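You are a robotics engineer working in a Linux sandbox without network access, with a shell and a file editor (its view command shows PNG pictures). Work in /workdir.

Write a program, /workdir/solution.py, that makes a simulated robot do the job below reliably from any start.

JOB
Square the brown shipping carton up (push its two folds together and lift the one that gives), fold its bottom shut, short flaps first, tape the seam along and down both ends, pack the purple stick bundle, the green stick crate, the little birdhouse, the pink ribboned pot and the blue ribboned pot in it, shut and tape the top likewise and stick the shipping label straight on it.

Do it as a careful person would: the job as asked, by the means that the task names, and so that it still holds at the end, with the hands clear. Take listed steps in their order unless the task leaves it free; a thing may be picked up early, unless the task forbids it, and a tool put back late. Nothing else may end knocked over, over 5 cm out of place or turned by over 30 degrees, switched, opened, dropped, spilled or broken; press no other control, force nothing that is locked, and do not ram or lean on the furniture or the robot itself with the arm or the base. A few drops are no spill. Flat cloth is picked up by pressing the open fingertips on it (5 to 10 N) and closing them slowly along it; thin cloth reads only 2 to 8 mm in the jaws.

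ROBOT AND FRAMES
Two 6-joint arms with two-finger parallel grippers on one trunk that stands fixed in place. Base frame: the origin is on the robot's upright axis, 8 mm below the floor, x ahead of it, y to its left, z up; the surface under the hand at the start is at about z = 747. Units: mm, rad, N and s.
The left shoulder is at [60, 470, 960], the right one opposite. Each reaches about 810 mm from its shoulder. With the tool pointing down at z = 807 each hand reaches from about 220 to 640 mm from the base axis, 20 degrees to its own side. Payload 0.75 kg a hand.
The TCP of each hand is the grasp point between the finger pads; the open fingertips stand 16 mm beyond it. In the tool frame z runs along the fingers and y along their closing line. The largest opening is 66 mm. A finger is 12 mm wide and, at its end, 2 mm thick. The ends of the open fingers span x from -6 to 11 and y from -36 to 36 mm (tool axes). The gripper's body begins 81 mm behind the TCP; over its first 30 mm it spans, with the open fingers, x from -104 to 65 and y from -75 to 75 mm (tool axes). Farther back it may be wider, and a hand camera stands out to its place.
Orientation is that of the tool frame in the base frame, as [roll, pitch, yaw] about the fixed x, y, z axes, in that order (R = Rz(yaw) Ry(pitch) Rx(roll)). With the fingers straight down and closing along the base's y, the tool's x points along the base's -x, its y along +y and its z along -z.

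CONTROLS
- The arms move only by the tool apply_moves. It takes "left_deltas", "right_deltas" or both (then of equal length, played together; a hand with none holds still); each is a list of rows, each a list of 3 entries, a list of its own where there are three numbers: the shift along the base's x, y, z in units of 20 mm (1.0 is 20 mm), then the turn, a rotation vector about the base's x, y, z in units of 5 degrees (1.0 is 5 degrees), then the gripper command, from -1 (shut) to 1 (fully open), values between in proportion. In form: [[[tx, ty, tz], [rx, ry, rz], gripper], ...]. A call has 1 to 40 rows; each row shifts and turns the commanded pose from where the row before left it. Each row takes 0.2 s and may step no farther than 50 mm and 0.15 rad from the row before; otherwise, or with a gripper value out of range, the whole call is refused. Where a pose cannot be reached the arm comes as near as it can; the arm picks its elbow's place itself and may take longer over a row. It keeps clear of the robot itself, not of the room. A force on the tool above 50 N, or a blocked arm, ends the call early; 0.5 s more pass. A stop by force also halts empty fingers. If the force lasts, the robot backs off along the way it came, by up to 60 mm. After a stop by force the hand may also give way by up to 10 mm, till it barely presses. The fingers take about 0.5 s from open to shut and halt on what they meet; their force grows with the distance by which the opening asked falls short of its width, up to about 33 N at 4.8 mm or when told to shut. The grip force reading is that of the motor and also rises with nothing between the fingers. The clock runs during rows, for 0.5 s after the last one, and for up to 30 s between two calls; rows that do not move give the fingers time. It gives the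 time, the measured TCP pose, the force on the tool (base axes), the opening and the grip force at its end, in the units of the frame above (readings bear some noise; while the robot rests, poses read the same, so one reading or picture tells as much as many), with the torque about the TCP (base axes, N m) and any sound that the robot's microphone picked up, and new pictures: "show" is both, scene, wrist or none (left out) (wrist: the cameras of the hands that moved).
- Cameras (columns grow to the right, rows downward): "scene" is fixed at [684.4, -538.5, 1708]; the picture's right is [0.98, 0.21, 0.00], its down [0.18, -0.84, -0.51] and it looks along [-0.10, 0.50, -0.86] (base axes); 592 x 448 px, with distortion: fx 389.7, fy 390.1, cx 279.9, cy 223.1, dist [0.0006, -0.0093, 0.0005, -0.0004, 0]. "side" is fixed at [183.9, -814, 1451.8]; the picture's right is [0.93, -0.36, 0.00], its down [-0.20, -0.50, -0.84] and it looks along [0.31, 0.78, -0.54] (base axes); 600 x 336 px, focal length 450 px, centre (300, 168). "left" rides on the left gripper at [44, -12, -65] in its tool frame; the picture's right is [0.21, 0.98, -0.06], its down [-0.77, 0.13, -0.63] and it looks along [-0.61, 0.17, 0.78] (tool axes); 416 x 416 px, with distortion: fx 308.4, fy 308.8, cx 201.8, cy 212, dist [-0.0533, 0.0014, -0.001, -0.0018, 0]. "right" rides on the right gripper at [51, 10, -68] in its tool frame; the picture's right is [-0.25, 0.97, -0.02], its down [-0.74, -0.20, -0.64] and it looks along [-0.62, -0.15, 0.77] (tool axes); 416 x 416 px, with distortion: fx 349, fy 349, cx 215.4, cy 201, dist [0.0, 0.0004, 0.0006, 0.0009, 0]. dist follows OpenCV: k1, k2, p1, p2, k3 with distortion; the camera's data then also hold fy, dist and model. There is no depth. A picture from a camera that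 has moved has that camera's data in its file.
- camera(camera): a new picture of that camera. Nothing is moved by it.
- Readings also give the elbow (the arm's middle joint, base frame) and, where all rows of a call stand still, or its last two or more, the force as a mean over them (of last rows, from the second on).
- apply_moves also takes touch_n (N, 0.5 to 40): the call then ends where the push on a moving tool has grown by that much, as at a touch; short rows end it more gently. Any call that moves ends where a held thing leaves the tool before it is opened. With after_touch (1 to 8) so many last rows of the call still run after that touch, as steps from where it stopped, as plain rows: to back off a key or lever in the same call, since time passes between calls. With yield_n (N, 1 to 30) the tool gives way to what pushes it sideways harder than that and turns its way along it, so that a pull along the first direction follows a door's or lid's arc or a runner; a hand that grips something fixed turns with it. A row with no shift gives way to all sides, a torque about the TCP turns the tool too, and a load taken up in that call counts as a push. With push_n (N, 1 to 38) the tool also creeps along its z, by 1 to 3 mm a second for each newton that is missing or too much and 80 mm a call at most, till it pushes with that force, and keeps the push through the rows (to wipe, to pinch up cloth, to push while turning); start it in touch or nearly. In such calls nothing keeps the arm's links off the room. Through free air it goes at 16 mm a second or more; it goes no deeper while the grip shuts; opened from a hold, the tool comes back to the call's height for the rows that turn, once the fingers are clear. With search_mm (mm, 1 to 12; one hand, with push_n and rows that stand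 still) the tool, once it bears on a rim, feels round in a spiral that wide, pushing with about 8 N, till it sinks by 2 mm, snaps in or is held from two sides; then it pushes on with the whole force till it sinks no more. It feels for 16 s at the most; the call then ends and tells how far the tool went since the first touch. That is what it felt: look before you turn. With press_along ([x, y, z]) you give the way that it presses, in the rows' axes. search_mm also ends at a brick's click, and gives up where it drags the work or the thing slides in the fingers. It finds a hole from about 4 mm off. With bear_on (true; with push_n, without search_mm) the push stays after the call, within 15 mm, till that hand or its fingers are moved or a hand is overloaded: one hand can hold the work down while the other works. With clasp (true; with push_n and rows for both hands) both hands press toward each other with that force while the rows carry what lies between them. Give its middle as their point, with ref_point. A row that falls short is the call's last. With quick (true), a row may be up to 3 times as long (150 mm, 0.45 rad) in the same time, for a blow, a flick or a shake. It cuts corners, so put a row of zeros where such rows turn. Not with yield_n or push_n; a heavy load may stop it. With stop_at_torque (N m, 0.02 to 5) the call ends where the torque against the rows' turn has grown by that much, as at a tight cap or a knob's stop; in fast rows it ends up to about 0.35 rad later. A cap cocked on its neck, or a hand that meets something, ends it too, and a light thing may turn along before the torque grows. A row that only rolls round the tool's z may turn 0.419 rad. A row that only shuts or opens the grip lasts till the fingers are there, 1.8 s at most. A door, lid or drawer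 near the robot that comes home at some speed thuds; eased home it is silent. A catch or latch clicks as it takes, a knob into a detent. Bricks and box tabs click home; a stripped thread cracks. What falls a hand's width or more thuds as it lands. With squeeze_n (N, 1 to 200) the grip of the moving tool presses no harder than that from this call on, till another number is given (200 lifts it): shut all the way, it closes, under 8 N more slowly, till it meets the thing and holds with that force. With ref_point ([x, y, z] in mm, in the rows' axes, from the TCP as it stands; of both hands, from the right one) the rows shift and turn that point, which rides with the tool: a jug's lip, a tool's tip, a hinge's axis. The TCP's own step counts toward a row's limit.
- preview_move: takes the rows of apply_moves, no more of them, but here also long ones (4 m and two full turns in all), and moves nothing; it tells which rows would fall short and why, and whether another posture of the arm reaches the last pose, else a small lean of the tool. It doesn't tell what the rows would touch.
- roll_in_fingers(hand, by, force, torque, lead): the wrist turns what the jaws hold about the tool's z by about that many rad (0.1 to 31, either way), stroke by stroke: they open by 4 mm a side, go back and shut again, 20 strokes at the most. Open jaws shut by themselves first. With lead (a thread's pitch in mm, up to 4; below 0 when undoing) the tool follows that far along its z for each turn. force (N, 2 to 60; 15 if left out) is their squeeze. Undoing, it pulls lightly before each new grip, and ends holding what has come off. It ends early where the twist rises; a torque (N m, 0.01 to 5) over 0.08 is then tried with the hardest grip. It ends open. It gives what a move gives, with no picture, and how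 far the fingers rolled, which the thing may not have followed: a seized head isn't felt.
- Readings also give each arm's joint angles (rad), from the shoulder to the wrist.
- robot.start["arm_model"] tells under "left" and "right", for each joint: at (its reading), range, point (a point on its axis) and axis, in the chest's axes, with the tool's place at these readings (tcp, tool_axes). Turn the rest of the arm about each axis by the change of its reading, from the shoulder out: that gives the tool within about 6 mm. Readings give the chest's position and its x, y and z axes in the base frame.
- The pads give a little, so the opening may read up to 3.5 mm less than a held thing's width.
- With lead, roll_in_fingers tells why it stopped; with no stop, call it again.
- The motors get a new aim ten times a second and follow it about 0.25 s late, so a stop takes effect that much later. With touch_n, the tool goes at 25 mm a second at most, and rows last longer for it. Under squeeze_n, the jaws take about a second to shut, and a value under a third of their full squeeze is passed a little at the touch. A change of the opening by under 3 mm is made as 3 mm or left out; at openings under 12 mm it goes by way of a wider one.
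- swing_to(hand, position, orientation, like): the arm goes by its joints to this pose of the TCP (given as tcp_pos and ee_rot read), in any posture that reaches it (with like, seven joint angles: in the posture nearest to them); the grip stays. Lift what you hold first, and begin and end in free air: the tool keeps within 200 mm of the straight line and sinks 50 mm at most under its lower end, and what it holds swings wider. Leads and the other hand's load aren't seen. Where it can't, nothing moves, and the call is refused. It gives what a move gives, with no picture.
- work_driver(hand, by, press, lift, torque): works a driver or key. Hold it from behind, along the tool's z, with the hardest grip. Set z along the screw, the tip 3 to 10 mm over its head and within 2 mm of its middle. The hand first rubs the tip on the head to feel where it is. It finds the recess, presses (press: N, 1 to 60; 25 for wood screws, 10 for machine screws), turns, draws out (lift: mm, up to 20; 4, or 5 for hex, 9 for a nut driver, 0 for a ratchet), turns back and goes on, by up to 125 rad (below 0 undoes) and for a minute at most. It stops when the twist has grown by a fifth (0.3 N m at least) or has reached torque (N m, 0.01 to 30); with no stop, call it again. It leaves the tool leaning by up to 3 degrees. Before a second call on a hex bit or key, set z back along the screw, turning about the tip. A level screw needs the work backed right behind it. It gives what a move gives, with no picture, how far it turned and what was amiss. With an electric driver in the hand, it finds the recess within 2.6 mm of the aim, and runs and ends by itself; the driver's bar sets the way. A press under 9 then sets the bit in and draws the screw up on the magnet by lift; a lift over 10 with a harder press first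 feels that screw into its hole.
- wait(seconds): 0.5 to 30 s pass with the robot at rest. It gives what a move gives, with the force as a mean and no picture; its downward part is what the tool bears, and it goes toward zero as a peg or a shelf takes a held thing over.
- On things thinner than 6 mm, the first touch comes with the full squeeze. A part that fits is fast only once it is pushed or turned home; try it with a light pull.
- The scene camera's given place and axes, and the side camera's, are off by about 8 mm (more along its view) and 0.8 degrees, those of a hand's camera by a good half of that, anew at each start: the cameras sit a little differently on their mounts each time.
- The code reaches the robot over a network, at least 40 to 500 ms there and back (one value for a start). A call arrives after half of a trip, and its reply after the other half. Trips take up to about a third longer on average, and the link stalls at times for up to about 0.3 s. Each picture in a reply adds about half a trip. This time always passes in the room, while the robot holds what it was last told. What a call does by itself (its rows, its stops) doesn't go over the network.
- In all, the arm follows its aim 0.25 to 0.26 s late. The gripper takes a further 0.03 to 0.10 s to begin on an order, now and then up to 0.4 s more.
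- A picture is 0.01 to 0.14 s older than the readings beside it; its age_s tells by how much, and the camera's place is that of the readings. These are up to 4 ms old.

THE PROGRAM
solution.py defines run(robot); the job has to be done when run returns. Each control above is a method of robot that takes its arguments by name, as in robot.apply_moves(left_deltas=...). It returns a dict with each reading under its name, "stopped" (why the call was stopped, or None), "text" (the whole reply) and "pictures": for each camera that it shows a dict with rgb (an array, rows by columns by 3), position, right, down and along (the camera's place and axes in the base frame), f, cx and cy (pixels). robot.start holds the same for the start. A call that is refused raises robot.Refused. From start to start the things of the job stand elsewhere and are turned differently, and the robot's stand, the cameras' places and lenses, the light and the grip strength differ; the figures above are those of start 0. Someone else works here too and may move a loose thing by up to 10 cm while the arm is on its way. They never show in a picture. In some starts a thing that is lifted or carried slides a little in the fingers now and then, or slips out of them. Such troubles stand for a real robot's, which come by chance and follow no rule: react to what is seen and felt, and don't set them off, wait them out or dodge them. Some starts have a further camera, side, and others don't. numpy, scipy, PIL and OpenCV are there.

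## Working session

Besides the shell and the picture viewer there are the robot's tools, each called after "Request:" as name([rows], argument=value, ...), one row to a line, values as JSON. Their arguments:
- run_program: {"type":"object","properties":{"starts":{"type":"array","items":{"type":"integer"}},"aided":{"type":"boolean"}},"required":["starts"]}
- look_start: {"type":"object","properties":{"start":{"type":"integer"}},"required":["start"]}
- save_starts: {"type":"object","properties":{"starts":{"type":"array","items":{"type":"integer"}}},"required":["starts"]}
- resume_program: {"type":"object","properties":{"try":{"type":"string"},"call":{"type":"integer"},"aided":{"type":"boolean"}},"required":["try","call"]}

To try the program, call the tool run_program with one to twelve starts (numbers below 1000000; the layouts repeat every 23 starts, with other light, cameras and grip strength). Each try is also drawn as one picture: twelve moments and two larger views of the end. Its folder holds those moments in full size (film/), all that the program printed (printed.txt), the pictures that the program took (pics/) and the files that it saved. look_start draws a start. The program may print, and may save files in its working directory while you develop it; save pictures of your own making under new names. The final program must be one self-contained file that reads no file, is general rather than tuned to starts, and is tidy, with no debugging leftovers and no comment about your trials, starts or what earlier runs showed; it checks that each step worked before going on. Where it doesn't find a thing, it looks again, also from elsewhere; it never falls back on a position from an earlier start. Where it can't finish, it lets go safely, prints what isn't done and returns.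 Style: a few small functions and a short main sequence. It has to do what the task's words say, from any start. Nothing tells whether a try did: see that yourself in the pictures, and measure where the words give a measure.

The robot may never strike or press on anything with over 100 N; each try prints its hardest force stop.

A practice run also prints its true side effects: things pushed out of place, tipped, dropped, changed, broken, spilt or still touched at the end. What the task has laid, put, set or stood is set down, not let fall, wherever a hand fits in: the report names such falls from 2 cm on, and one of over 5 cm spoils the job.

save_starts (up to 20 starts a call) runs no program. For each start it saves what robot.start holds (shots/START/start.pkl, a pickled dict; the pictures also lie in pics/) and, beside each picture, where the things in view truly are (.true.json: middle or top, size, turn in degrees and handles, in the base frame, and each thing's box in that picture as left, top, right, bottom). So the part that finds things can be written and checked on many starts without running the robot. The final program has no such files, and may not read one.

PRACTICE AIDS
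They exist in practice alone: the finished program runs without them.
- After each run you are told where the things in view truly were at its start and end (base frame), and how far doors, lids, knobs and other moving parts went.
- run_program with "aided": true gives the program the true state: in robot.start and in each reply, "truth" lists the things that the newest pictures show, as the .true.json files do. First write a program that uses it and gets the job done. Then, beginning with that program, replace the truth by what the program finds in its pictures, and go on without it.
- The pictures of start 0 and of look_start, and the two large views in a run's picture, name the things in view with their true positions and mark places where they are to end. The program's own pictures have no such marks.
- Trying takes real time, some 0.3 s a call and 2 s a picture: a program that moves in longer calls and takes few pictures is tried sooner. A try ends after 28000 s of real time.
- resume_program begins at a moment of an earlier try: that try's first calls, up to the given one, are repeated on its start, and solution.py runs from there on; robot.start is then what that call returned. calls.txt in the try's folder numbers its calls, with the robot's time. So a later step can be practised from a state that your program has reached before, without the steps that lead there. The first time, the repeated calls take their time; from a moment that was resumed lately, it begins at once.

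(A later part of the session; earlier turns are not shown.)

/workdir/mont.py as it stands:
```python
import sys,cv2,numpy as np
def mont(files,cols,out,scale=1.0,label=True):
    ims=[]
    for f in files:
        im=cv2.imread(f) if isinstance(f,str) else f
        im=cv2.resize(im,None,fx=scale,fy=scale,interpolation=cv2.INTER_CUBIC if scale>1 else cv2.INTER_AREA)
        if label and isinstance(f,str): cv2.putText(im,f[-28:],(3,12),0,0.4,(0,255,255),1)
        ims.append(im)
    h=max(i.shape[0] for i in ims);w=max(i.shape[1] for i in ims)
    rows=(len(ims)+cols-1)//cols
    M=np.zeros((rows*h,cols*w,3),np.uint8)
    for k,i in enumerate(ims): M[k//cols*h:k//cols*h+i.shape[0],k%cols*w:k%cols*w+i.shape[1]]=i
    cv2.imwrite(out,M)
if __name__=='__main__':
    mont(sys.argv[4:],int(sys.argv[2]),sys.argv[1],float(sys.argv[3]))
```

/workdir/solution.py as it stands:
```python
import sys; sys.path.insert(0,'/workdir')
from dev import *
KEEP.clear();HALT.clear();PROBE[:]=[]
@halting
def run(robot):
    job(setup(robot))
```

```bash
cd /workdir && cat res.py; cat src/a_arm.py | sed -n 95,297p
```

```text
"""res.py TRY START MARK 'code' : writes a solution.py that resumes"""
import sys
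t,s,n,code=sys.argv[1:5]
open('/workdir/solution.py','w').write(f'''import sys; sys.path.insert(0,'/workdir')
from dev import *
import dev
KEEP.clear();PROBE[:]=[]
@halting
def run(robot):
    rig=resume(robot,{t},{n},{s})[0]
'''+''.join('    '+l+'\n' for l in code.split('\n')))
JOINT_MIN = vec(-3.054, -1.815, 0.21, -3.054, -1.832, -3.054)
JOINT_MAX = vec(3.054, 1.221, 3.106, 3.054, 2.199, 3.054)
JOINT_FRICTION = np.radians([0.24, 0.7, 0.55, 0.28, 0.33, 0.3])
JOINT_SAG = np.radians([0, 0.22, 0.1, 0.9, 0.4, 0])
JOINT_STIFFNESS = vec(150, 270, 270, 95, 95, 20)
OPEN, ROW_SECONDS = 66.0, 0.2
TIP, NO_LOAD = vec(0, 0, 16), (0.0, (0, 0, 0))


def forward(q):
    """The tool's pose and the elbow's place, from the shoulder."""
    waist = spin(Z * q[0])
    elbow = waist @ spin(Y * (q[1] + ELBOW_CRANK))[:, 2] * UPPER_ARM
    forearm = waist @ spin(Y * (q[1] + q[2]))
    R = forearm @ spin(Z * q[3]) @ spin(Y * q[4]) @ spin(Z * q[5])
    return Pose(elbow + forearm[:, 2] * FOREARM + R[:, 2] * HAND, R), elbow


def inverse(pose):
    """The joint angles for a tool pose from the shoulder, with the wrist bent either way."""
    wrist = pose.p - pose.R[:, 2] * HAND
    bend = np.arccos(np.clip((wrist @ wrist - UPPER_ARM ** 2 - FOREARM ** 2) / (2 * UPPER_ARM * FOREARM), -1, 1))
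    lift = np.arctan2(np.hypot(*wrist[:2]), wrist[2])
    lift -= np.arctan2(FOREARM * np.sin(bend), UPPER_ARM + FOREARM * np.cos(bend))
    waist = np.arctan2(wrist[1], wrist[0])
    M = (spin(Z * waist) @ spin(Y * (lift + bend))).T @ pose.R
    return [vec(waist, lift - ELBOW_CRANK, bend + ELBOW_CRANK, np.arctan2(s * M[1, 2], s * M[0, 2]),
                s * np.arccos(np.clip(M[2, 2], -1, 1)), np.arctan2(s * M[2, 1], -s * M[2, 0])) for s in (1, -1)]


def joint_margin(q):
    return min((q - JOINT_MIN).min(), (JOINT_MAX - q).min())


def slack(q):
    """How far the joints are from their limits, the arm from being stretched out and the hand from the forearm."""
    bracket = np.arccos(-0.88 * np.sin(q[4]) * np.cos(q[5]) - 0.46 * np.cos(q[4]))
    return min(joint_margin(q) - 0.04, q[2] - 0.52, bracket - 0.5)


def stride(a, b):
    """The step between two postures, in rows."""
    p, q = forward(a)[0], forward(b)[0]
    return max(np.abs(b - a).max() / 0.22, np.linalg.norm(q.p - p.p) / 44, np.linalg.norm(q.R - p.R) / 0.186)


def joint_torque(q, load, force, at):
    """N m on each joint from the arm's weight with a load (kg, place), and from a force at a point of the tool."""
    tool, elbow = forward(q)
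    wrist = tool.p - tool.R[:, 2] * HAND
    across, along = spin(Z * q[0])[:, 1], unit(wrist - elbow)
    points = np.array([Z * 0, Z * 0, elbow, wrist, wrist, wrist])
    hinges = np.array([Z, across, across, along, spin(along * q[3]) @ across, tool.R[:, 2]])
    masses = [(0.8, elbow * 0.7, 2), (0.74, elbow + (wrist - elbow) * 0.63, 3), (0.67, tool((-10, 0, -110)), 6),
              (load[0], tool(load[1]), 6)]
    levers = sum(kg * (place - points) * (np.arange(6) < carriers)[:, None] for kg, place, carriers in masses)
    weight = 9.81e-3 * (levers[:, 0] * hinges[:, 1] - levers[:, 1] * hinges[:, 0])
    return weight, 1e-3 * (np.cross(hinges, tool(at) - points) @ force)


class Step:
    """A goal for a hand: a pose or joint angles, an opening, and the force it is to press with there."""

    def __init__(self, to=None, grip=None, force=(0, 0, 0)):
        self.to, self.grip, self.force = to, grip, np.array(force, float)

    @classmethod
    def of(cls, goal):
        return goal if isinstance(goal, cls) else cls(grip=goal) if goal is None or np.isscalar(goal) else cls(goal)


def steps_of(way):
    """A way is a list of steps, poses, openings and pauses, or a list of legs that are such lists."""
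    return [step for leg in way for step in steps_of(leg)] if isinstance(way, (list, tuple)) else [Step.of(way)]


class Arm:
    """One arm: its calibration, its aim, and the lead that its soft joints need."""

    def __init__(self, name, reply):
        self.name, self.side = name, 1 if name == "left" else -1
        self.signs = vec(-self.side, 1, 1, -self.side, 1, -self.side)
        self.mount = vec(60, 470 * self.side, 960)
        self.base, self.offsets = Pose(self.mount), np.zeros(6)
        self.unload()
        self.read(reply)
        self.grip, self.camera = self.width, Camera(self, reply["pictures"][name])
        self.restart()

    def unload(self):
        self.held, self.hold, self.load, self.contact, self.cargo = None, None, NO_LOAD, TIP, TIP

    def read(self, reply):
        self.motors = np.array(reply[self.name + "_joint angles"])[[0, 1, 3, 4, 5, 6]] * self.signs
        self.told = Pose(reply[self.name + "_tcp_pos"],
                         Rotation.from_euler("xyz", reply[self.name + "_ee_rot"]).as_matrix())
        self.width = reply[self.name + "_grip_width"]

    def restart(self):
        """Takes the measured pose as the aim, as the robot does after a stop."""
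        self.aim, self.sure = self.motors.copy(), False
        sag = 0.85 * JOINT_SAG * joint_torque(self.motors, NO_LOAD, Z * 0, TIP)[0]
        self.command = forward(self.motors - sag)[0] + self.mount
        self.drag, self.trim, self.force = np.zeros(6), np.zeros(6), np.zeros(3)

    @property
    def row(self):
        return self.aim, self.grip, self.force

    @property
    def idle_grip(self):
        return 0 if self.held else OPEN

    def pose_at(self, motors):
        return self.base @ forward(motors + self.offsets)[0]

    @property
    def pose(self):
        return self.pose_at(self.motors)

    @property
    def goal(self):
        return self.pose_at(self.aim)

    def postures(self, pose):
        return [q - self.offsets for q in inverse(self.base.inv @ pose)]

    def solve(self, pose, near):
        q = self.postures(pose)[int(near[4] + self.offsets[4] < 0)]
        return q + 2 * np.pi * np.round((near - q) / (2 * np.pi))

    def trace(self, way):
        """The least slack along a way in the better posture, with the joint angles and openings that it passes."""
        steps, opening = [], self.grip
        for step in steps_of(way):
            opening = opening if step.grip is None else step.grip
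            steps.append((steps[-1][0] if step.to is None else step.to, opening))
        options = []
        for first in self.postures(steps[0][0]):
            rows, least = [(first, steps[0][1])], min(slack(first), 2.5 * abs(first[4]) - 0.1)
            for (a, _), (b, opening) in zip(steps, steps[1:]):
                count = int(np.linalg.norm(a.R - b.R) / 0.3 + np.linalg.norm(a.p - b.p) / 25) + 1
                for part in np.arange(1, count + 1) / count if least > -0.5 else ():
                    q = self.solve(a.toward(b, part), rows[-1][0])
                    least = min(least, slack(q), 2.5 * q[4] * np.sign(first[4]) - 0.1, 0.5 - abs(q[3] - rows[-1][0][3]) / 4)
                    rows.append((q, opening))
            options.append((min(least, 0.3) - 0.01 * abs(first[3]), rows))
        return max(options, key=lambda option: option[0])

    def body(self, q, opening):
        """Points on the forearm, the hand and what it holds."""
        tool, elbow = forward(q + self.offsets)
        forearm = Pose(elbow, spin(Z * q[0]) @ spin(Y * (q[1] + q[2])))
        held = self.width if opening == 0 == self.grip else 0
        points = [forearm(FOREARM_POINTS), tool(hand_points(round(max(opening, held)))), tool(self.cargo)]
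        return self.base(np.vstack(points))

    def seconds(self, row, step, speed, rate):
        q, grip, force = row
        if step.to is None:
            return 0
        a, b = self.pose_at(q), step.to if isinstance(step.to, Pose) else self.pose_at(step.to)
        angle = np.linalg.norm(rotvec(b.R @ a.R.T) if isinstance(step.to, Pose) else step.to - q)
        return max(np.linalg.norm(b.p - a.p) / speed, np.degrees(angle) / rate, np.linalg.norm(step.force - force) / 20)

    def leg(self, row, step, count):
        """So many rows of (joint angles, opening, force) from this row to the step; poses in a straight line."""
        q, grip, force = row
        if step.to is None:
            return [(q, grip if step.grip is None else step.grip, force)] * count
        start, rows = self.pose_at(q), []
        for part in np.arange(1, count + 1) / count:
            if isinstance(step.to, Pose):
                q = self.solve(start.toward(step.to, part), q)
                if joint_margin(q) < -0.03 or q[2] < JOINT_MIN[2] + 0.02:
                    raise Trouble(f"the {self.name} arm cannot reach {np.round(step.to.p)}")
            else:
                q = row[0] + (step.to - row[0]) * part
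            opening = grip if step.grip is None else grip + (step.grip - grip) * part
            rows.append((q, opening, force + (step.force - force) * part))
        return rows

    def correct(self):
        """A joint that fell short gets more lead; one that went too far is led the other way."""
        miss = self.aim - self.motors
        way = np.sign(miss) * (np.abs(miss) > 0.0015)
        self.trim = np.clip(self.trim + miss * (way * self.drag > 0.7), -0.03, 0.03)
        self.drag = np.where(way, way, self.drag)

    def rows_to(self, q, grip, force):
        """The shift and turn of the command that bring the motors to q, against friction and gravity."""
        step = q - self.aim
        self.drag += (np.sign(step) - self.drag) * (1 - np.exp(-np.abs(step) / 0.005))
        self.trim *= np.exp(-np.abs(step).max() / 0.5)
        torque, push = joint_torque(q, self.load, force, self.contact)
        friction = JOINT_FRICTION + np.radians(0.08) * abs(torque[1]) * vec(0, 1, 0, 0, 0, 0)
        lead = self.drag * friction - JOINT_SAG * torque + push / JOINT_STIFFNESS + self.trim
        command = forward(np.clip(q + lead, JOINT_MIN + 0.02, JOINT_MAX - 0.02))[0] + self.mount
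        shift, twist = command.p - self.command.p, rotvec(command.R @ self.command.R.T)
        part = 1 / max(1, np.linalg.norm(shift) / 49, np.linalg.norm(twist) / 0.148)
        self.aim, self.command, self.grip, self.force = q, self.command.toward(command, part), grip, force
        return [(shift * part / 20).tolist(), (np.degrees(twist) * part / 5).tolist(),
                float(np.clip(2 * grip / OPEN - 1, -1, 1))]
```

```bash
cd /workdir && ls runs/115_start60/pics | grep -E '^10[0-4]' | tr '\n' ' '; python3 mont.py tmp/m.png 3 1 runs/115_start60/pics/1025_right.png runs/115_start60/pics/1031_scene.png runs/115_start60/pics/1082_right.png runs/115_start65/pics/1144_right.png runs/115_start65/pics/1149_scene.png runs/115_start65/pics/1200_right.png
```

```text
1003_right.json 1003_right.png 102_right.json 102_right.png 1033_right.json 1033_right.png 1046_right.json 1046_right.png [ WARN:0@0.008] global loadsave.cpp:275 findDecoder imread_('runs/115_start60/pics/1025_right.png'): can't open/read file: check file path/integrity
Traceback (most recent call last):
  File "/workdir/mont.py", line 15, in <module>
    mont(sys.argv[4:],int(sys.argv[2]),sys.argv[1],float(sys.argv[3]))
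    ~~~~^^^^^^^^^^^^^^^^^^^^^^^^^^^^^^^^^^^^^^^^^^^^^^^^^^^^^^^^^^^^^^
  File "/workdir/mont.py", line 6, in mont
    im=cv2.resize(im,None,fx=scale,fy=scale,interpolation=cv2.INTER_CUBIC if scale>1 else cv2.INTER_AREA)
cv2.error: OpenCV(4.12.0) /io/opencv/modules/imgproc/src/resize.cpp:4208: error: (-215:Assertion failed) !ssize.empty() in function 'resize'
```

View /workdir/tmp/m.png

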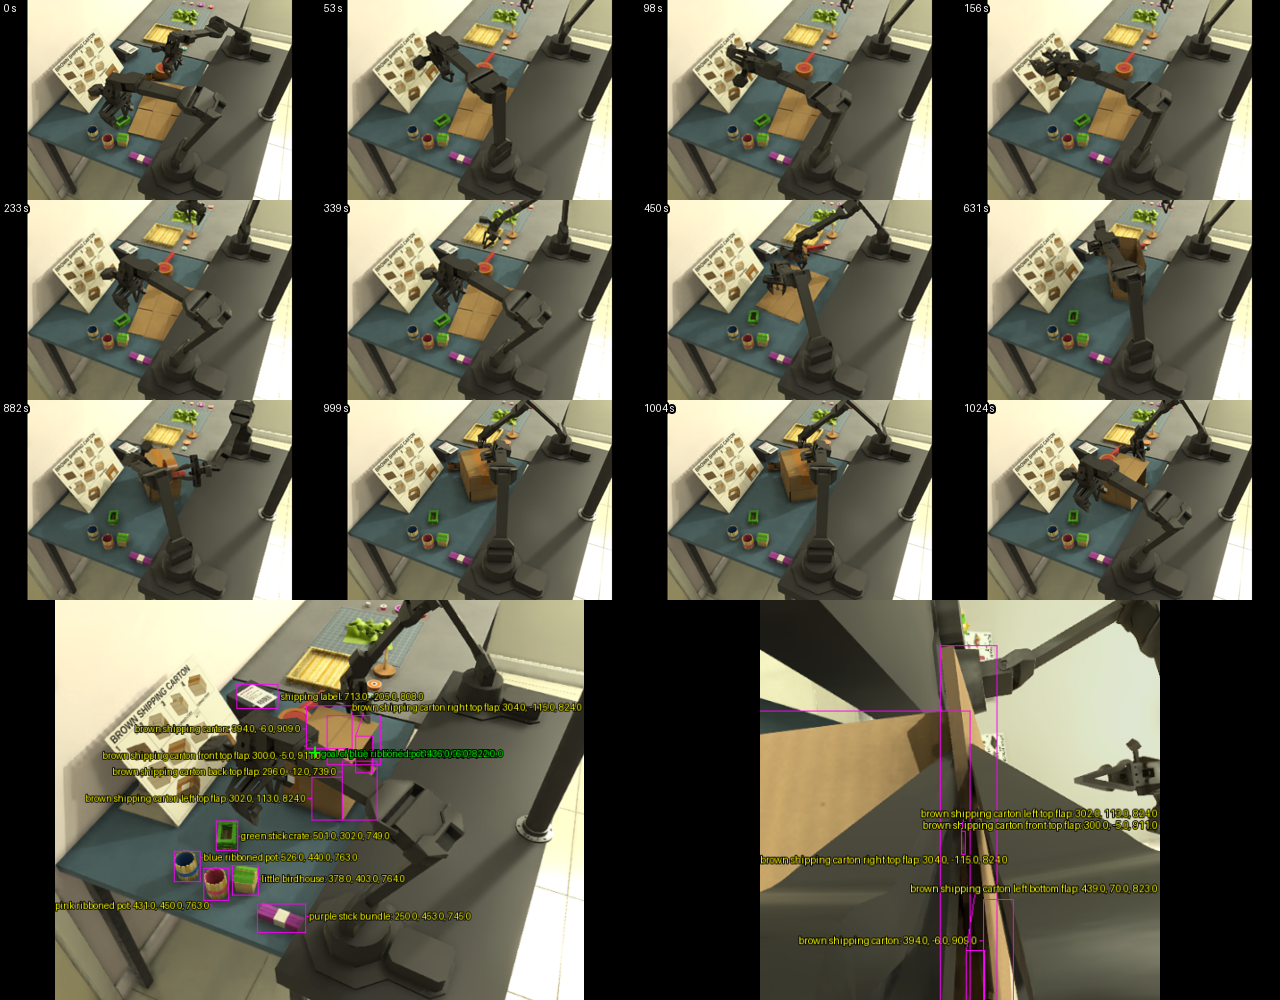

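```bash
cd /workdir && python3 res.py 115 60 1000 "r=rig.right
try: pick_up(rig, r, 'label', [label_hold(p) for p in (20,28,35,42)])
except Trouble as e: log(e)
log('pitch',np.degrees(np.arcsin(-r.pose.R[2,2])),np.degrees(r.aim),rig.things['label'].inv(r.pose(TIP)))
ims=[rig.robot.camera(camera='right')['pictures']['right']['rgb']];thing('shipping label');rep(rig,'',r)
for k in range(2):
    rig.go(r,[None]*4);rep(rig,'',r)
rig.go(r,Step(r.goal,30),None,None);ims.append(rig.robot.camera(camera='right')['pictures']['right']['rgb'])
rig.go(r,r.goal+rig.things['label'].R@(-5*X));rig.go(r,SHUTTING);rep(rig,'',r);ims.append(rig.robot.camera(camera='right')['pictures']['right']['rgb'])
log(T['gauge'],T.get('label feeder'),T['shipping label'])
cv2.imwrite('v.png',np.hstack(ims)[...,::-1])"
```

```text
(no output)
```

Request:
resume_program(try="115_start60", call=1000, aided=true)

```text
start 60: the program ran to its end; ended at 2159 s after 21 calls; force stops 3, the hardest at 54 N; side effects: pc label is still touched; picture: runs/116_start60/film.png
truly, at the start (base frame, mm): brown shipping carton middle [386.0, 37.0, 732.0], turned -91.0 degrees; purple stick bundle middle [316.0, 257.0, 742.0], turned -125.0 degrees; brown shipping carton inside top [341.0, 38.0, 819.0], turned -91.0 degrees; green stick crate middle [396.0, 263.0, 746.0], turned -105.0 degrees; little birdhouse middle [528.0, 343.0, 761.0], turned 27.0 degrees; pink ribboned pot middle [372.0, 377.0, 761.0], turned 89.0 degrees; blue ribboned pot middle [613.0, 141.0, 761.0], turned -29.0 degrees; shipping label middle [611.0, -391.0, 806.0], turned -98.0 degrees; brown shipping carton back wall middle [382.0, -132.0, 742.0], turned to 178.0 degrees (shut 90.0, open 0.0); brown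 shipping carton back bottom flap middle [288.0, -130.0, 742.0], turned to 0.0 degrees (shut 90.0, open 0.0); brown shipping carton back top flap middle [475.0, -135.0, 742.0], turned to 0.0 degrees (shut 90.0, open 0.0); brown shipping carton front bottom flap middle [292.0, 40.0, 732.0], turned to 0.0 degrees (shut 90.0, open 0.0); brown shipping carton left wall middle [387.0, 72.0, 739.0], turned to 2.0 degrees (shut 90.0, open 0.0); brown shipping carton left bottom flap middle [297.0, 75.0, 739.0], turned to 0.0 degrees (shut 90.0, open 0.0); brown shipping carton front top flap middle [479.0, 35.0, 732.0], turned to 0.0 degrees (shut 90.0, open 0.0); brown shipping carton left top flap middle [476.0, 70.0, 739.0], turned to 0.0 degrees (shut 90.0, open 0.0)
truly, at the end (base frame, mm): brown shipping carton middle [406.0, -7.0, 867.0], turned -23.0 degrees; purple stick bundle middle [293.0, -205.0, 745.0], turned -98.0 degrees; brown shipping carton inside top [440.0, 73.0, 911.0], turned -23.0 degrees; green stick crate middle [396.0, 263.0, 746.0], turned -105.0 degrees; little birdhouse middle [528.0, 343.0, 761.0], turned 27.0 degrees; pink ribboned pot middle [372.0, 377.0, 761.0], turned 89.0 degrees; blue ribboned pot middle [637.0, 144.0, 761.0], turned -29.0 degrees; shipping label middle [612.0, -392.0, 811.0], turned -100.0 degrees; label feeder middle [639.0, -394.0, 768.0], turned -99.0 degrees; red tape gun middle [790.0, -505.0, 758.0], turned -105.0 degrees; brown shipping carton left bottom flap middle [370.0, 102.0, 913.0], turned to 89.9 degrees (shut 90.0, open 0.0); stick tray middle [532.0, -676.0, 742.0], turned -99.0 degrees; teal satin reel middle [299.0, -553.0, 738.0], turned -82.0 degrees; orange satin reel middle [349.0, -615.0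, 738.0], turned -96.0 degrees; brown shipping carton left wall middle [331.0, 120.0, 867.0], turned to 88.5 degrees (shut 90.0, open 0.0); brown shipping carton back bottom flap middle [462.0, 111.0, 917.0], turned to 90.0 degrees (shut 90.0, open 0.0)
truly, parts that move: brown shipping carton back wall turns from 90 (shut) to 0 (open) degrees: 178 at the start, 89.9 to 178 on the way, 91.5 at the end; brown shipping carton back bottom flap turns from 90 (shut) to 0 (open) degrees: 0 at the start, -4.1 to 90.3 on the way, 90 at the end; brown shipping carton back top flap turns from 90 (shut) to 0 (open) degrees: 0 at the start, -1.2 to 17.6 on the way, 6.9 at the end; brown shipping carton front bottom flap turns from 90 (shut) to 0 (open) degrees: 0 at the start, 0 to 90.3 on the way, 90.2 at the end; brown shipping carton left wall turns from 90 (shut) to 0 (open) degrees: 2 at the start, 2 to 90.1 on the way, 88.5 at the end; brown shipping carton left bottom flap turns from 90 (shut) to 0 (open) degrees: 0 at the start, -0.5 to 97 on the way, 89.9 at the end; brown shipping carton front top flap turns from 90 (shut) to 0 (open) degrees: 0 at the start, -5.3 to 17.7 on the way, 3 at the end; brown shipping carton left top flap turns from 90 (shut) to 0 (open) degrees: 0 at the start, -4.3 to 2.1 on the way, 1.2 at the end
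```

```bash
cd /workdir && cut -c1-700 runs/116_start60/log.txt
```

```text
  ~ 1001 right hand out of reach, approached as far as the arm can: row 3 (row 3: joint 4 at its end (1 is at the shoulder); short by 6.0 mm and 0.035 rad)
  ~ 1002 heard: thud
1009 saw label [602 -386 809] -9 0.97 err [-3 4 -1]
   lag [-0.6  0.2 -0.1]
1013 grip label right 3.7
the fingers did not shut on the label as they should
pitch 42.41705943353275 [ 19.   27.5 117.2  65.2 -23.2  44.6] [-40.3   1.3  -2.5]
   T shipping label 1014 [616.0, -391.0, 808.0] -99.0 0  [805.0, 810.0]
   1014  right [ 551.2 -376.4  817.2] err [-1.   1.4 -2.4] dq [ 0.   0.2  0.  -0.3  0.4  0.2] w 3.7 F [-15.2, -2.3, 7.1]
   1015  right [ 551.2 -376.4  817.2] err [-1.   1.4 -2.4] dq [ 0.   0.2  0.  -0.3  0.4  0.2] w 3.7 F [-14.8, -3.0, 7.0]
   1016  right [ 551.2 -376.4  817.2] err [-1.   1.4 -2.4] dq [ 0.   0.2  0.  -0.3  0.4  0.2] w 3.7 F [-14.7, -3.3, 7.7]
   1020  right [ 546.7 -378.   823.6] err [-0.6 -1.1  4. ] dq [-0.2 -0.7  0.6 -1.6 -0.1  1.4] w 2.2 F [0.8, 0.6, 0.0]
{'g': array([-5.3,  0.8,  4.3])} {'name': 'label feeder', 'centre': [639.0, -394.0, 768.0], 'size': [120.0, 118.0, 75.0], 'yaw': -99.0, 'tilt': 0, 'foot_top_z': [730.0, 805.0], 'n': 1021} {'name': 'shipping label', 'centre': [612.0, -392.0, 811.0], 'size': [76.0, 114.0, 0.0], 'yaw': -100.0, 'tilt': 0, 'foot_top_z': [805.0, 817.0], 'n': 1021}
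```

View /workdir/runs/116_start60/v.png

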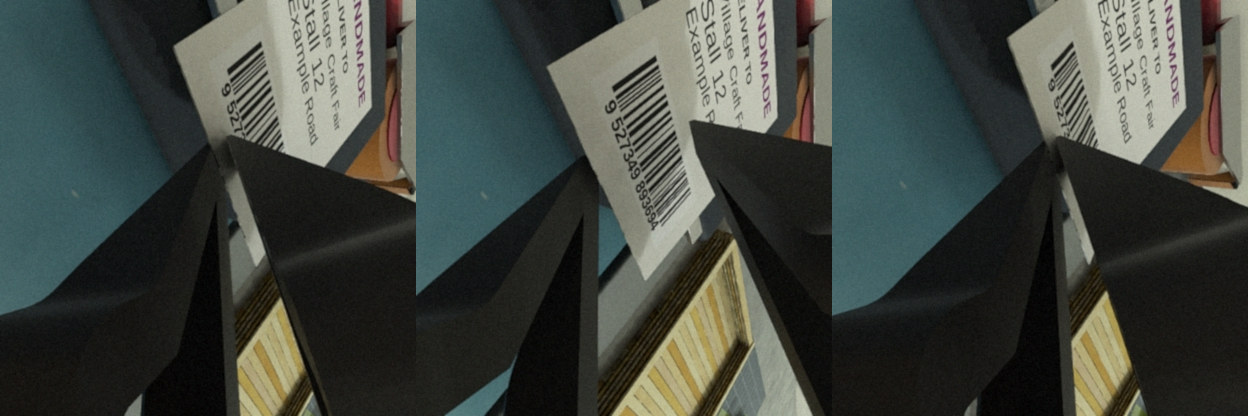

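```bash
cd /workdir && cat src/i_tape.py src/l_clear.py
```

```text
# ---------------------------------------------------------------- taping

ROLLER = vec(140, -50, 0)
# The roller's place along the seam and above the lid, the gun's tilt, and its push along the seam and upward.
UP_FIRST_END = [(-185, 30, -30), (-175, -36, -30), (-150, -36, -30), (-136, -36, -30, 7), (-136, -6, -30, 7, 2)]
ONTO_LID = [(-136, 8, -30, 3, 2), (-135, 25, -30, 0, 2), (-113, 25, -30, 1, 1), (-111, 15, -28, 1, -6), (-50, 15, 0, 2, -7)]
TO_MIDDLE = [(15, 15, 0, 2, -7)]
TO_LAST_END = [(70, 15, 15, 2, -7), (116, 15, 40, 2, -6), (130, 15, 48, 2), (147, 12, 52, 2)]
DOWN_LAST_END = [(147, -4, 55, 0, -1), (136, -6, 55, -7, -1), (136, -22, 55, -7, -1), (136, -42, 52, -7, -1)]
TEARING_OFF = [(150, -32, 48), (155, 30, 30), (160, 85, 20)]
RETURNING = [(60, 90, 10), (-100, 90, -15)]
# Allowances for the gun's head sagging sideways in the fingers; the next one is used once tape has missed the seam.
SAGS = (3, 3, 10, -3)


def rolling(box, rows):
    """Steps that lead the gun's roller in the plane of the seam; it tapes toward the left wall."""
    def step(along, height, tilt, forward=0, upward=0):
        gun = box.pose @ placed(ROLLER, vec(0, along, LID + height), turn(X, -tilt) @ axes(-X, x=-Z))
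        return Step(gun @ GUN_GRIP, None, box.pose.R @ vec(0, forward, upward))

    return [step(*row) for row in rows]


def take_gun(rig):
    pick_up(rig, rig.right, "tape gun", [GUN_GRIP])
    expect(rig.right.width < 22.7, "the tape gun sits askew in the fingers")
    rig.right.contact = GUN_GRIP.inv(ROLLER)
    hoist(rig, rig.right)


def step_aside(rig):
    """Moves the hand on the seam to a place beside it, out of the gun's path."""
    left, box = rig.left, rig.carton
    way = rig.choose(left, (pressing(box.pose((62, 45, LID)), OPEN, 20, box.pose.yaw + heading, GRIPPING_SLANT, -1) for heading in (0, 15, 30)),
                     ("carton", "other arm"))
    rig.go(left, left.goal, left.goal + Z * 35, speed=60)
    rig.travel({left: way})
    rig.go(left, way[0], speed=60)


def expect_tape(rig, laid, complaint):
    rig.sags.rotate(0 if laid else -1)
    expect(laid, complaint)


def lay_tape(rig, way, pushes=(1,)):
    """Rolls the gun along a way, with each of these shares of its push until tape is heard coming off the roll."""
    for push in pushes:
        rig.heard.clear()
        braced(rig, rig.right, way, 35, push)
        log('   roller',ints(rig.carton.pose.inv(rig.right.pose(rig.right.contact))-Z*LID))
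        if any("rip" in sounds for sounds in rig.heard):
            return
    expect_tape(rig, False, "no tape comes off the roll")


def tape_tints(views, box):
    """At spots along the seam and down both ends: how much redder the seam looks than the card beside it."""
    spots = [Pose((0, along, LID)) for along in range(-108, 109, 12)]
    spots += [Pose((0, end * (HALF_LENGTH + 2), LID - down), turn(X, -90 * end)) for end in (-1, 1) for down in (18, 30)]
    patches = np.array([grid(x + np.arange(-8, 9, 2), range(-5, 6), (0,)) for x in (-12, 12, -40, 40)])
    tints = np.zeros(len(spots))
    for (k, spot), view in product(enumerate(box.pose @ spot for spot in spots), views):
        if unit(view.pose.p - spot.p) @ spot.R[:, 2] > 0.25:
            clear = view.sample(evidence(view, "brown pale red"), spot(patches)).min(1) > 0.5
            tint = np.log(view.sample(view.rgb, spot(patches)).mean(1) + 1) @ (1, -1, 0)
            tints[k] = max(tints[k], *(tint[:2] - tint[2:]) * clear[:2] * clear[2:])
    return tints


def run_tape(rig):
    """Tapes up one end, along the seam that the left hand holds shut, and down the other end."""
    box, right = rig.carton.but(pose=rig.carton.pose @ Pose(-X * rig.sags[0])), rig.right
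    take_gun(rig)
    rig.travel({right: rolling(box, UP_FIRST_END + ONTO_LID + TO_LAST_END + DOWN_LAST_END)});gun_in_hand(rig)
    lay_tape(rig, rolling(box, UP_FIRST_END), (1, 1.5, 2))
    lay_tape(rig, rolling(box, ONTO_LID))
    lay_tape(rig, rolling(box, TO_MIDDLE))
    step_aside(rig)
    lay_tape(rig, rolling(box, TO_LAST_END))
    lay_tape(rig, rolling(box, DOWN_LAST_END), (1, 1.5, 2))
    braced(rig, right, rolling(box, TEARING_OFF), speed=35);gun_in_hand(rig)
    rig.go(right, rolling(box, RETURNING))


def tape_seam(rig, space):
    """Tapes the seam, puts the gun back clear of a space and makes sure that the tape is all there."""
    left, right = rig.arms
    persist(rig, run_tape, [right])
    rig.go(left, left.goal, left.goal + Z * 60)
    park(rig, left)
    put_back(rig, right, rig.gun_home, space)
    views = see_shut(rig, rig.arms);log('tints',ints(tape_tints(views, rig.carton)[[0,9,18,19,20,21,22]]*100) if views[0] else '')
    expect_tape(rig, tape_tints(views, rig.carton).min() > 0.05, "the tape does not cover the seam and both ends")


# ---------------------------------------------------------------- making room

SQUARING_SPOTS = grid((430, 450, 465), range(-40, 121, 20), (-12, -6, 0))


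def swept(rig, ways, blocks=()):
    """The points low over the table that hands on these ways and these blocks take up."""
    points = np.vstack([step.to(hand_points(30)) for step in steps_of(ways) if step.to] + [block.filling() for block in blocks])
    return points[points[:, 2] < rig.table.pose.p[2] + 80]


def passage(box, end):
    return [box.but(pose=pose).bulk()[0] for pose in carried(box, end)]


def squaring_space(rig, flat):
    return swept(rig, squaring(flat), solids("flat carton", flat) + passage(opened(flat), rig.places.upturned))


def turning_space(rig):
    upturned, (lying, toppled) = Carton(rig.places.upturned, upper=SHUT), lying_down(rig)
    return swept(rig, toppling(upturned, toppled, 32), passage(upturned, toppled) + passage(lying, rig.places.upright))


def roomy(rig, arm, name, pose, hold):
    return rig.leeway(arm, reaching(name, pose, hold), rig.blocks(arm, (name, "other arm"))) > -2


def handy(rig, name, pose, doubt=0):
    """Tells whether a thing could be fetched from a pose in its turn; for a good, with the open carton at its place."""
    if name not in GOODS:
        return all(roomy(rig, rig.right, name, pose, GUN_GRIP @ Pose(R=turn(Z, skew))) for skew in (-doubt - 4, 0, doubt + 4))
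    before = list(GOODS)[:list(GOODS).index(name) + 1]
    blocks = rig.blocks(rig.left, ("flat carton", "other arm", *before)) + Carton(rig.places.upright, 0, [SPREAD - 12] * 4, SHUT).bulk()
    return any(access(rig, arm, name, pose, tilt, blocks) > doubt * 0.8 - 3 for tilt, arm in product(TILTS[:5], rig.arms))


def in_the_way(rig, space):
    return [name for name in (*GOODS, "tape gun") if clearance(space, rig.room[name]) < 12]


def free_spots(rig, name, near, space):
    """Poses for a thing on the table, the nearest first, clear of a space and of all other things."""
    others = rig.blocks(rig.left, (name, "table", "other arm"))
    shifts = 70 * np.sinh(np.linspace(-2.45, 2.45, 41))
    for *shift, arc in sorted(grid(shifts, shifts, shifts[8:33:2]), key=np.linalg.norm):
        pose = level(*near.p + (*shift, 0), near.yaw + 0.6 * arc)
        blocks = solids(name, pose)
        if (rig.table.distance(blocks[0].outline(0)).max() < -10
                and clearance(np.vstack([block.filling() for block in blocks]), others) > (22 if name in GOODS else 8)
                and clearance(space, blocks) > 20 and handy(rig, name, pose, 6)):
            yield pose


def put_back(rig, arm, near, space):
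    """Sets down what a hand holds at the nearest free spot to a pose."""
    for spot in free_spots(rig, arm.held, near, space):
        if roomy(rig, arm, arm.held, spot, arm.hold):
            log('back',ints((spot.p-near.p)[:2]),round((spot@near.inv).yaw))
            return set_down(rig, arm, spot)
    raise Trouble(f"the {arm.held} finds no room on the table")


def put_aside(rig, name, space):
    """Moves a thing to the nearest free spot; tells whether a hand could do that."""
    grips = [(arm, hold) for skew, tilt, arm in product(SKEWS, TILTS, rig.arms)
             for hold in holds(name, tilt, skew) if roomy(rig, arm, name, rig.things[name], hold)]
    for spot in free_spots(rig, name, rig.things[name], space) if grips else ():
        for arm in rig.arms:
            fitting = [hold for hand, hold in grips if hand is arm and roomy(rig, arm, name, spot, hold)]
            if fitting:
                log('aside',name,arm.name,ints(rig.things[name].p[:2]),'to',ints(spot.p[:2]),round(spot.yaw-rig.things[name].yaw))
                pick_up(rig, arm, name, fitting)
                hoist(rig, arm)
                set_down(rig, arm, spot)
                park(rig, arm)
                return True
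    return False


def make_room(rig):
    """Moves aside what is in the way or hard to fetch, having chosen where the carton is to be squared."""
    def bother(flat):
        moves = sum(1 if name in GOODS else 2.5 for name in in_the_way(rig, squaring_space(rig, flat)))
        return 150 * moves + apart(flat, rig.things["flat carton"])

    flat = rig.flat_place = min((level(x, y, rig.table.pose.p[2], yaw) for x, y, yaw in SQUARING_SPOTS), key=bother);log('flat to',ints(flat.p),round(flat.yaw))
    gun_path = Block(rig.places.upright @ Pose((0, -50, 8)), (60, 480, 40))
    space = needed = np.vstack([squaring_space(rig, flat), turning_space(rig), gun_path.filling()])
    if "tape gun" in in_the_way(rig, squaring_space(rig, flat)) or not handy(rig, "tape gun", rig.things["tape gun"]):
        expect(put_aside(rig, "tape gun", squaring_space(rig, flat)), "the tape gun is in the way")
    for _ in range(9):
        awkward = [name for name in GOODS if name in in_the_way(rig, space) or not handy(rig, name, rig.things[name])]
        if not awkward:
            return
        if not any(put_aside(rig, name, space) for name in awkward):
            space = np.vstack([space, Block(rig.things[awkward[0]], (130, 130, 60)).filling()]);log('stuck',awkward)
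    expect(all(clearance(needed, rig.room[name]) > -10 for name in GOODS), "the table is too crowded")


def drawing(rig, arm, spot, start, goal):
    """The way of a hand that bears on a spot of the carton and draws it from one pose to another."""
    def way(slant, roll):
        bear, lift = pressing(start(spot), 50, 7, 120 * arm.side, slant, roll)
        return [bear, [carried_along(bear[-1], motion) for motion in motions], carried_along(lift, motions[-1])]

    motions = [start.toward(goal, part) @ start.inv for part in (0.5, 1)]
    return rig.choose(arm, (way(*style) for style in product((0, 15, 30), ROLLS)), ("flat carton", "carton", "table", "other arm"))


def slide_flat(rig, goal):
    def plan(flat):
        return {arm: drawing(rig, arm, (30, 130 * arm.side - 85, 2 * CARD), flat, goal) for arm in rig.arms}

    for _ in range(4):
        if apart(rig.things["flat carton"], goal) < 12:
            return
        rig.move(approach(rig, "flat carton", plan), speed=50)
        remember(rig, "flat carton", goal)
        see(rig, "flat carton", [view for arm in rig.arms for view in overlook(rig, arm, goal((0, 100 * arm.side - 85, 0)))])
    raise Trouble("the flat carton does not slide")
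```

```bash
cd /workdir && for s in 61 66; do echo "== $s"; awk '/TROUBLE/{n++} n<1' runs/115_start$s/log.txt | grep -E 'gun|mark|box' | cut -c1-130 | tail -22; done; echo == 63;  awk '/TROUBLE/{n++} n<2' runs/115_start63/log.txt | grep -E 'carton|mark|TROU|STOP|~' | cut -c1-130 | tail -42
```

```text
== 61
148 saw tape gun [452 -237 773] 2 0.97 err [0 1]
== mark 148 0 finding the things 293s clock 404
aside tape gun right [452 -237] to [478 -283] -10
154 saw tape gun [455 -238 773] 2 0.96 err [3 1]
165 grip tape gun right 21.6
174 saw tape gun [480 -283 773] -9 0.97 err [2 0]
== mark 176 1 making room 45s clock 486
256 box [433 4 822] moved [0 -7] -0 shear 28 [0 0 0 0] 0.98 4
== mark 258 2 squaring the carton 112s clock 676
282 box [383 -39 880] moved [3 -11] -1 shear 18 [0 0 -2 0] 0.98 4
== mark 282 3 standing it up 41s clock 746
301 box [378 -30 880] moved [-2 -2] -2 shear 0 [1 55 0 95] 0.97 2
337 box [413 -40 880] moved [35 -11] 18 shear 0 [90 90 90 90] 0.98 2
340 saw tape gun [480 -284 773] -9 0.97 err [2 -1]
346 grip tape gun right 21.6
      gun True centre [-1 2 -2] dip 1 swing -0
      gun True centre [-2 1 -4] dip -0 swing -3
== 66
161 saw tape gun [426 -251 779] 37 0.98 err [-2 1]
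== mark 161 0 finding the things 303s clock 390
aside tape gun right [426 -251] to [426 -308] -34
165 saw tape gun [425 -252 779] 37 0.98 err [-2 0]
171 grip tape gun right 21.8
183 saw tape gun [424 -307 779] 3 0.98 err [-2 1]
== mark 188 1 making room 46s clock 462
261 box [448 -18 828] moved [-1 -25] -1 shear 29 [0 0 0 0] 0.98 4
== mark 263 2 squaring the carton 99s clock 630
292 box [381 -40 886] moved [1 -12] -2 shear 19 [-1 0 -1 -1] 0.98 4
== mark 292 3 standing it up 43s clock 702
315 box [379 -32 886] moved [-1 -4] -2 shear 0 [-1 55 0 95] 0.97 2
358 box [401 -38 886] moved [22 -6] 16 shear 0 [90 90 90 90] 0.98 2
362 saw tape gun [425 -307 779] 3 0.92 err [-1 1]
367 grip tape gun right 21.8
      gun True centre [-2 -3 -3] dip 0 swing 0
      gun True centre [1 -1 -1] dip -0 swing -1
== 63
160 saw flat carton [444 93 737] 7 0.99 err [0 0]
== mark 160 0 finding the things 261s clock 334
== mark 207 1 making room 60s clock 431
217 saw flat carton [439 89 737] 9 1.00 err [-6 -4]
236 saw flat carton [452 94 737] 3 0.99 err [0 1]
241 saw+ flat carton [453 94 737] 3 0.99 err [1 2]
251 saw flat carton [447 89 737] 4 1.00 err [-5 -4]
269 saw flat carton [454 94 737] 1 0.99 err [0 2]
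274 saw+ flat carton [455 94 737] 1 0.99 err [1 2]
284 saw flat carton [450 89 737] 2 1.00 err [-5 -3]
300 saw flat carton [454 94 737] 0 0.99 err [1 2]
306 saw+ flat carton [455 94 737] 0 0.99 err [1 2]
316 saw flat carton [450 89 737] 1 1.00 err [-3 -3]
329 saw flat carton [455 95 737] -2 0.99 err [1 1]
333 saw+ flat carton [455 95 737] -2 0.99 err [1 1]
TROUBLE the flat carton does not slide ['square_up77', 'slide_flat123']
== mark 334 trouble
353 saw flat carton [454 91 737] -1 1.00 err [-1 -2]
370 saw flat carton [455 94 737] -2 0.99 err [0 1]
373 saw+ flat carton [455 95 737] -2 0.99 err [1 2]
383 saw flat carton [453 91 737] -2 1.00 err [-2 -3]
401 saw flat carton [454 95 737] -3 0.99 err [1 2]
406 saw+ flat carton [454 95 737] -3 0.99 err [1 2]
416 saw flat carton [450 92 737] -3 1.00 err [-3 -1]
433 saw flat carton [455 94 737] -4 0.99 err [0 1]
436 saw+ flat carton [455 95 737] -4 0.99 err [1 2]
445 saw flat carton [451 91 737] -3 1.00 err [-3 -2]
466 saw flat carton [453 95 737] -4 0.99 err [0 1]
469 saw+ flat carton [454 95 737] -4 0.99 err [1 1]
```

```bash
cd /workdir && awk '/TROUBLE/{n++} n<1' runs/115_start63/log.txt | cut -c1-200 | head -40; sed -n 1,100p src/g_square.py
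```

```text
   unsettled 56 left [0 3 2] [-1 -1 2 5 -1] [-1 2 -6 -5 0] [0 -5 6 -3 1] [0 -4 5 -1 -4]
cal 7834 13002 0.25 [ 0.5 -0.7  0.7  0.4  0.1  0.6] [ 0.9  0.5 -0.6 -1.  -0.9 -2.7]
160 saw flat carton [444 93 737] 7 0.99 err [0 0]
160 saw tape gun [424 -332 766] 12 0.96 err [6 0]
160 saw label [662 -356 812] -29 0.91 err [4 2 -1]
160 saw purple stick bundle [524 293 737] -25 0.87 err [-1 1]
160 saw green stick crate [580 348 737] -38 0.95 err [-2 1]
160 saw little birdhouse [643 241 737] 30 0.92 err [-2 2]
160 saw pink ribboned pot [732 272 737] 0 0.78 err [0 4]
160 saw blue ribboned pot [415 315 737] 0 0.93 err [-1 -1]
== mark 160 0 finding the things 261s clock 334
flat to [450 100 737] -12
aside tape gun right [424 -332] to [416 -332] -10
163 saw tape gun [421 -331 766] 12 0.98 err [3 1]
   lag [-0.7 -0.6  0.7]
167 grip tape gun right 21.6
175 saw tape gun [412 -331 766] 1 0.98 err [2 1]
aside pink ribboned pot left [732 272] to [714 281] 0
182 saw pink ribboned pot [731 271 737] 0 0.96 err [-1 3]
   closer 0.93 [ 0.1 -0.6]
   lag [ 0.8  1.2 -0.4] centred -1.9
197 grip pink ribboned pot left 48.4
206 saw pink ribboned pot [715 280 737] 0 0.96 err [0 3]
== mark 207 1 making room 60s clock 431
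   unsettled 213 right [2 1 4] [-2 1 -2 -1 2] [2 1 3 -2 -5] [1 0 -1 -1 -1] [-1 -3 -2 2 -1]
217 saw flat carton [439 89 737] 9 1.00 err [-6 -4]
236 saw flat carton [452 94 737] 3 0.99 err [0 1]
241 saw+ flat carton [453 94 737] 3 0.99 err [1 2]
   unsettled 247 right [1 3 2] [-1 2 -2 1 -2] [2 -1 5 -1 2] [-1 -2 5 -2 -4] [2 0 -6 0 2]
251 saw flat carton [447 89 737] 4 1.00 err [-5 -4]
   unsettled 257 left [-2 2 -1] [-2 -2 -2 0 3] [2 1 0 -2 -5] [0 -4 8 0 -2] [0 -3 8 2 -2]
269 saw flat carton [454 94 737] 1 0.99 err [0 2]
274 saw+ flat carton [455 94 737] 1 0.99 err [1 2]
284 saw flat carton [450 89 737] 2 1.00 err [-5 -3]
300 saw flat carton [454 94 737] 0 0.99 err [1 2]
306 saw+ flat carton [455 94 737] 0 0.99 err [1 2]
   unsettled 312 left [2 0 2] [0 0 -2 -4 6] [0 1 1 -2 4] [0 1 -3 2 -4] [0 -1 -2 2 -1]
316 saw flat carton [450 89 737] 1 1.00 err [-3 -3]
329 saw flat carton [455 95 737] -2 0.99 err [1 1]
333 saw+ flat carton [455 95 737] -2 0.99 err [1 1]


# ---------------------------------------------------------------- squaring and turning the carton

NAIL = vec(8, 0, 16)
# By how many degrees the carton is opened and tipped and the left hand leans, and the hands' push.
BREAKING = [(5, 0, 17, 12), (8, 0, 17, 18), (15, 0, 17, 16), (27, 0, 17, 12)]
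SQUARING = [(40, 0, 17, 10), (60, 1, 18, 8), (75, 6, 24, 7), (90, 14, 30, 7), (107, 25, 36, 7), (128, 37, 44, 8),
            (107, 23, 38, 5), (92, 12, 33, 3), (80, 6, 28, 1), (68, 3, 22, 0)]


def squeezing(flat, rows, gap=0, lifts=(0, 0)):
    """The ways of both hands, each with the edges of its fingertips on one of the carton's two folds."""
    def steps(opened, tipped, lean, force):
        foot = vec(0, -120 - 115 * (1 - np.cos(np.radians(min(opened, 75)))), CARD)
        folds = foot + turn(X, tipped) @ Y * 240, foot - turn(X, tipped - opened) @ Y * 170
        return [Step(flat @ placed(NAIL, fold + vec(0, side * gap, lift), turn(X, -side * tilt) @ turn(Z, 90 * side) @ DOWN),
                     16, flat.R @ unit(folds[1] - folds[0]) * force * side)
                for side, fold, tilt, lift in zip((1, -1), folds, (lean, 8), lifts)]

    return list(zip(*(steps(*row) for row in rows)))


def beside_folds(flat, force, gap, lifts):
    return squeezing(flat, [(2, 0, 17, force)], gap, lifts)


def squaring(flat):
    return list(zip(beside_folds(flat, 0, 9, (100, 100)), beside_folds(flat, 0, 9, (0, 0)), squeezing(flat, SQUARING)))


def break_open(rig, flat, height):
    """Pushes the folds together and lifts the right one; tells whether the carton gave.

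    It gives only if the fingertips bear on the creases themselves, so their heights are taken from the table."""
    def nails():
        return np.array([flat.inv(arm.pose(NAIL)) for arm in rig.arms])

    rig.both(beside_folds(flat, 0, 9, (12, 6)), speed=90)
    rig.settle(*rig.arms)
    rig.both([Step(step.to, None, -3 * Z) for step, in beside_folds(flat, 0, 9, (-4, -12))], speed=25)
    wanted = nails()[:, 2] + (0.3, height)
    lifts = wanted - (CARD, CARD + 6)
    for gain in (1, 0.8, 0.6, 0.5, 0.5, 0.5, 0.5, 0):
        rig.both(beside_folds(flat, 0, 9, lifts), speed=25)
        rig.both(beside_folds(flat, 3, 0, lifts), speed=25)
        miss = nails()[:, 2] - wanted
        log('   miss',miss)
        if np.abs(miss).max() < 0.9:
            break
        for gap in (0, 18) if gain and miss.max() > 2.5 else ():
            rig.both(beside_folds(flat, 0, gap, (12, 6)), speed=50)
        lifts -= gain * miss
    rig.both(beside_folds(flat, 8, 0, lifts))
    span = np.linalg.norm(np.diff(nails(), axis=0));log(rig.robot.n,'wanted',wanted,'miss',miss,gain,'span %.0f'%span)
    if span > 398:
        for row in BREAKING:
            rig.both(squeezing(flat, [row], 0, lifts), speed=30);log('  F',*[round(np.linalg.norm(rig.robot.last[a.name+'_contact_force'])) for a in rig.arms])
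        log('  span %.0f'%np.linalg.norm(np.diff(nails(), axis=0)))
        if 6 < span - np.linalg.norm(np.diff(nails(), axis=0)) < 24:
            return True
    rig.both(beside_folds(flat, 4, 0, lifts), speed=50)
    for lift in (5, 100):
        rig.both(beside_folds(flat, 0, 12, (lift, lift)))
    return False


def opened(flat):
    """The tube that a flat carton springs back to once it has been squared."""
    return Carton(flat @ Pose((0, -112, 81), turn(Y, -90)), 24)


def square_up(rig):
    if rig.carton:
        return
    for height in (7.2, 8, 6.4, 7.2, 9, 5.5):
        slide_flat(rig, rig.flat_place)
        approach(rig, "flat carton", lambda pose: dict(zip(rig.arms, squaring(pose))))
        flat = rig.things["flat carton"]
        if break_open(rig, flat, height):
            break
        see(rig, "flat carton", [snap(rig, arm) for arm in rig.arms])
    else:
        raise Trouble("neither fold of the carton gives")
    rig.both(squeezing(flat, SQUARING), speed=60, rate=25)
    for gap, lifts in ((12, (10, 10)), (30, (110, 60))):
        rig.both(squeezing(flat, SQUARING[-1:], gap, lifts))
    del rig.room["flat carton"], rig.things["flat carton"]
    rig.bound_for = opened(flat)
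    see_carton(rig, opened(flat), rig.arms, (1, 0, 0, 0, 0))
    park(rig, rig.right)


def carried(box, end):
    """Poses of the carton from one rest to another, clear of the table in between."""
    def lowest(pose):
        return box.but(pose=pose).bulk()[0].outline(-1, 1)[:, 2].min()

    poses = [box.pose.toward(end, part) for part in np.linspace(0, 1, 7)]
    return [pose + Z * (lowest(end) + 22 - lowest(pose)) for pose in poses] + [end + -Z * 2]
```

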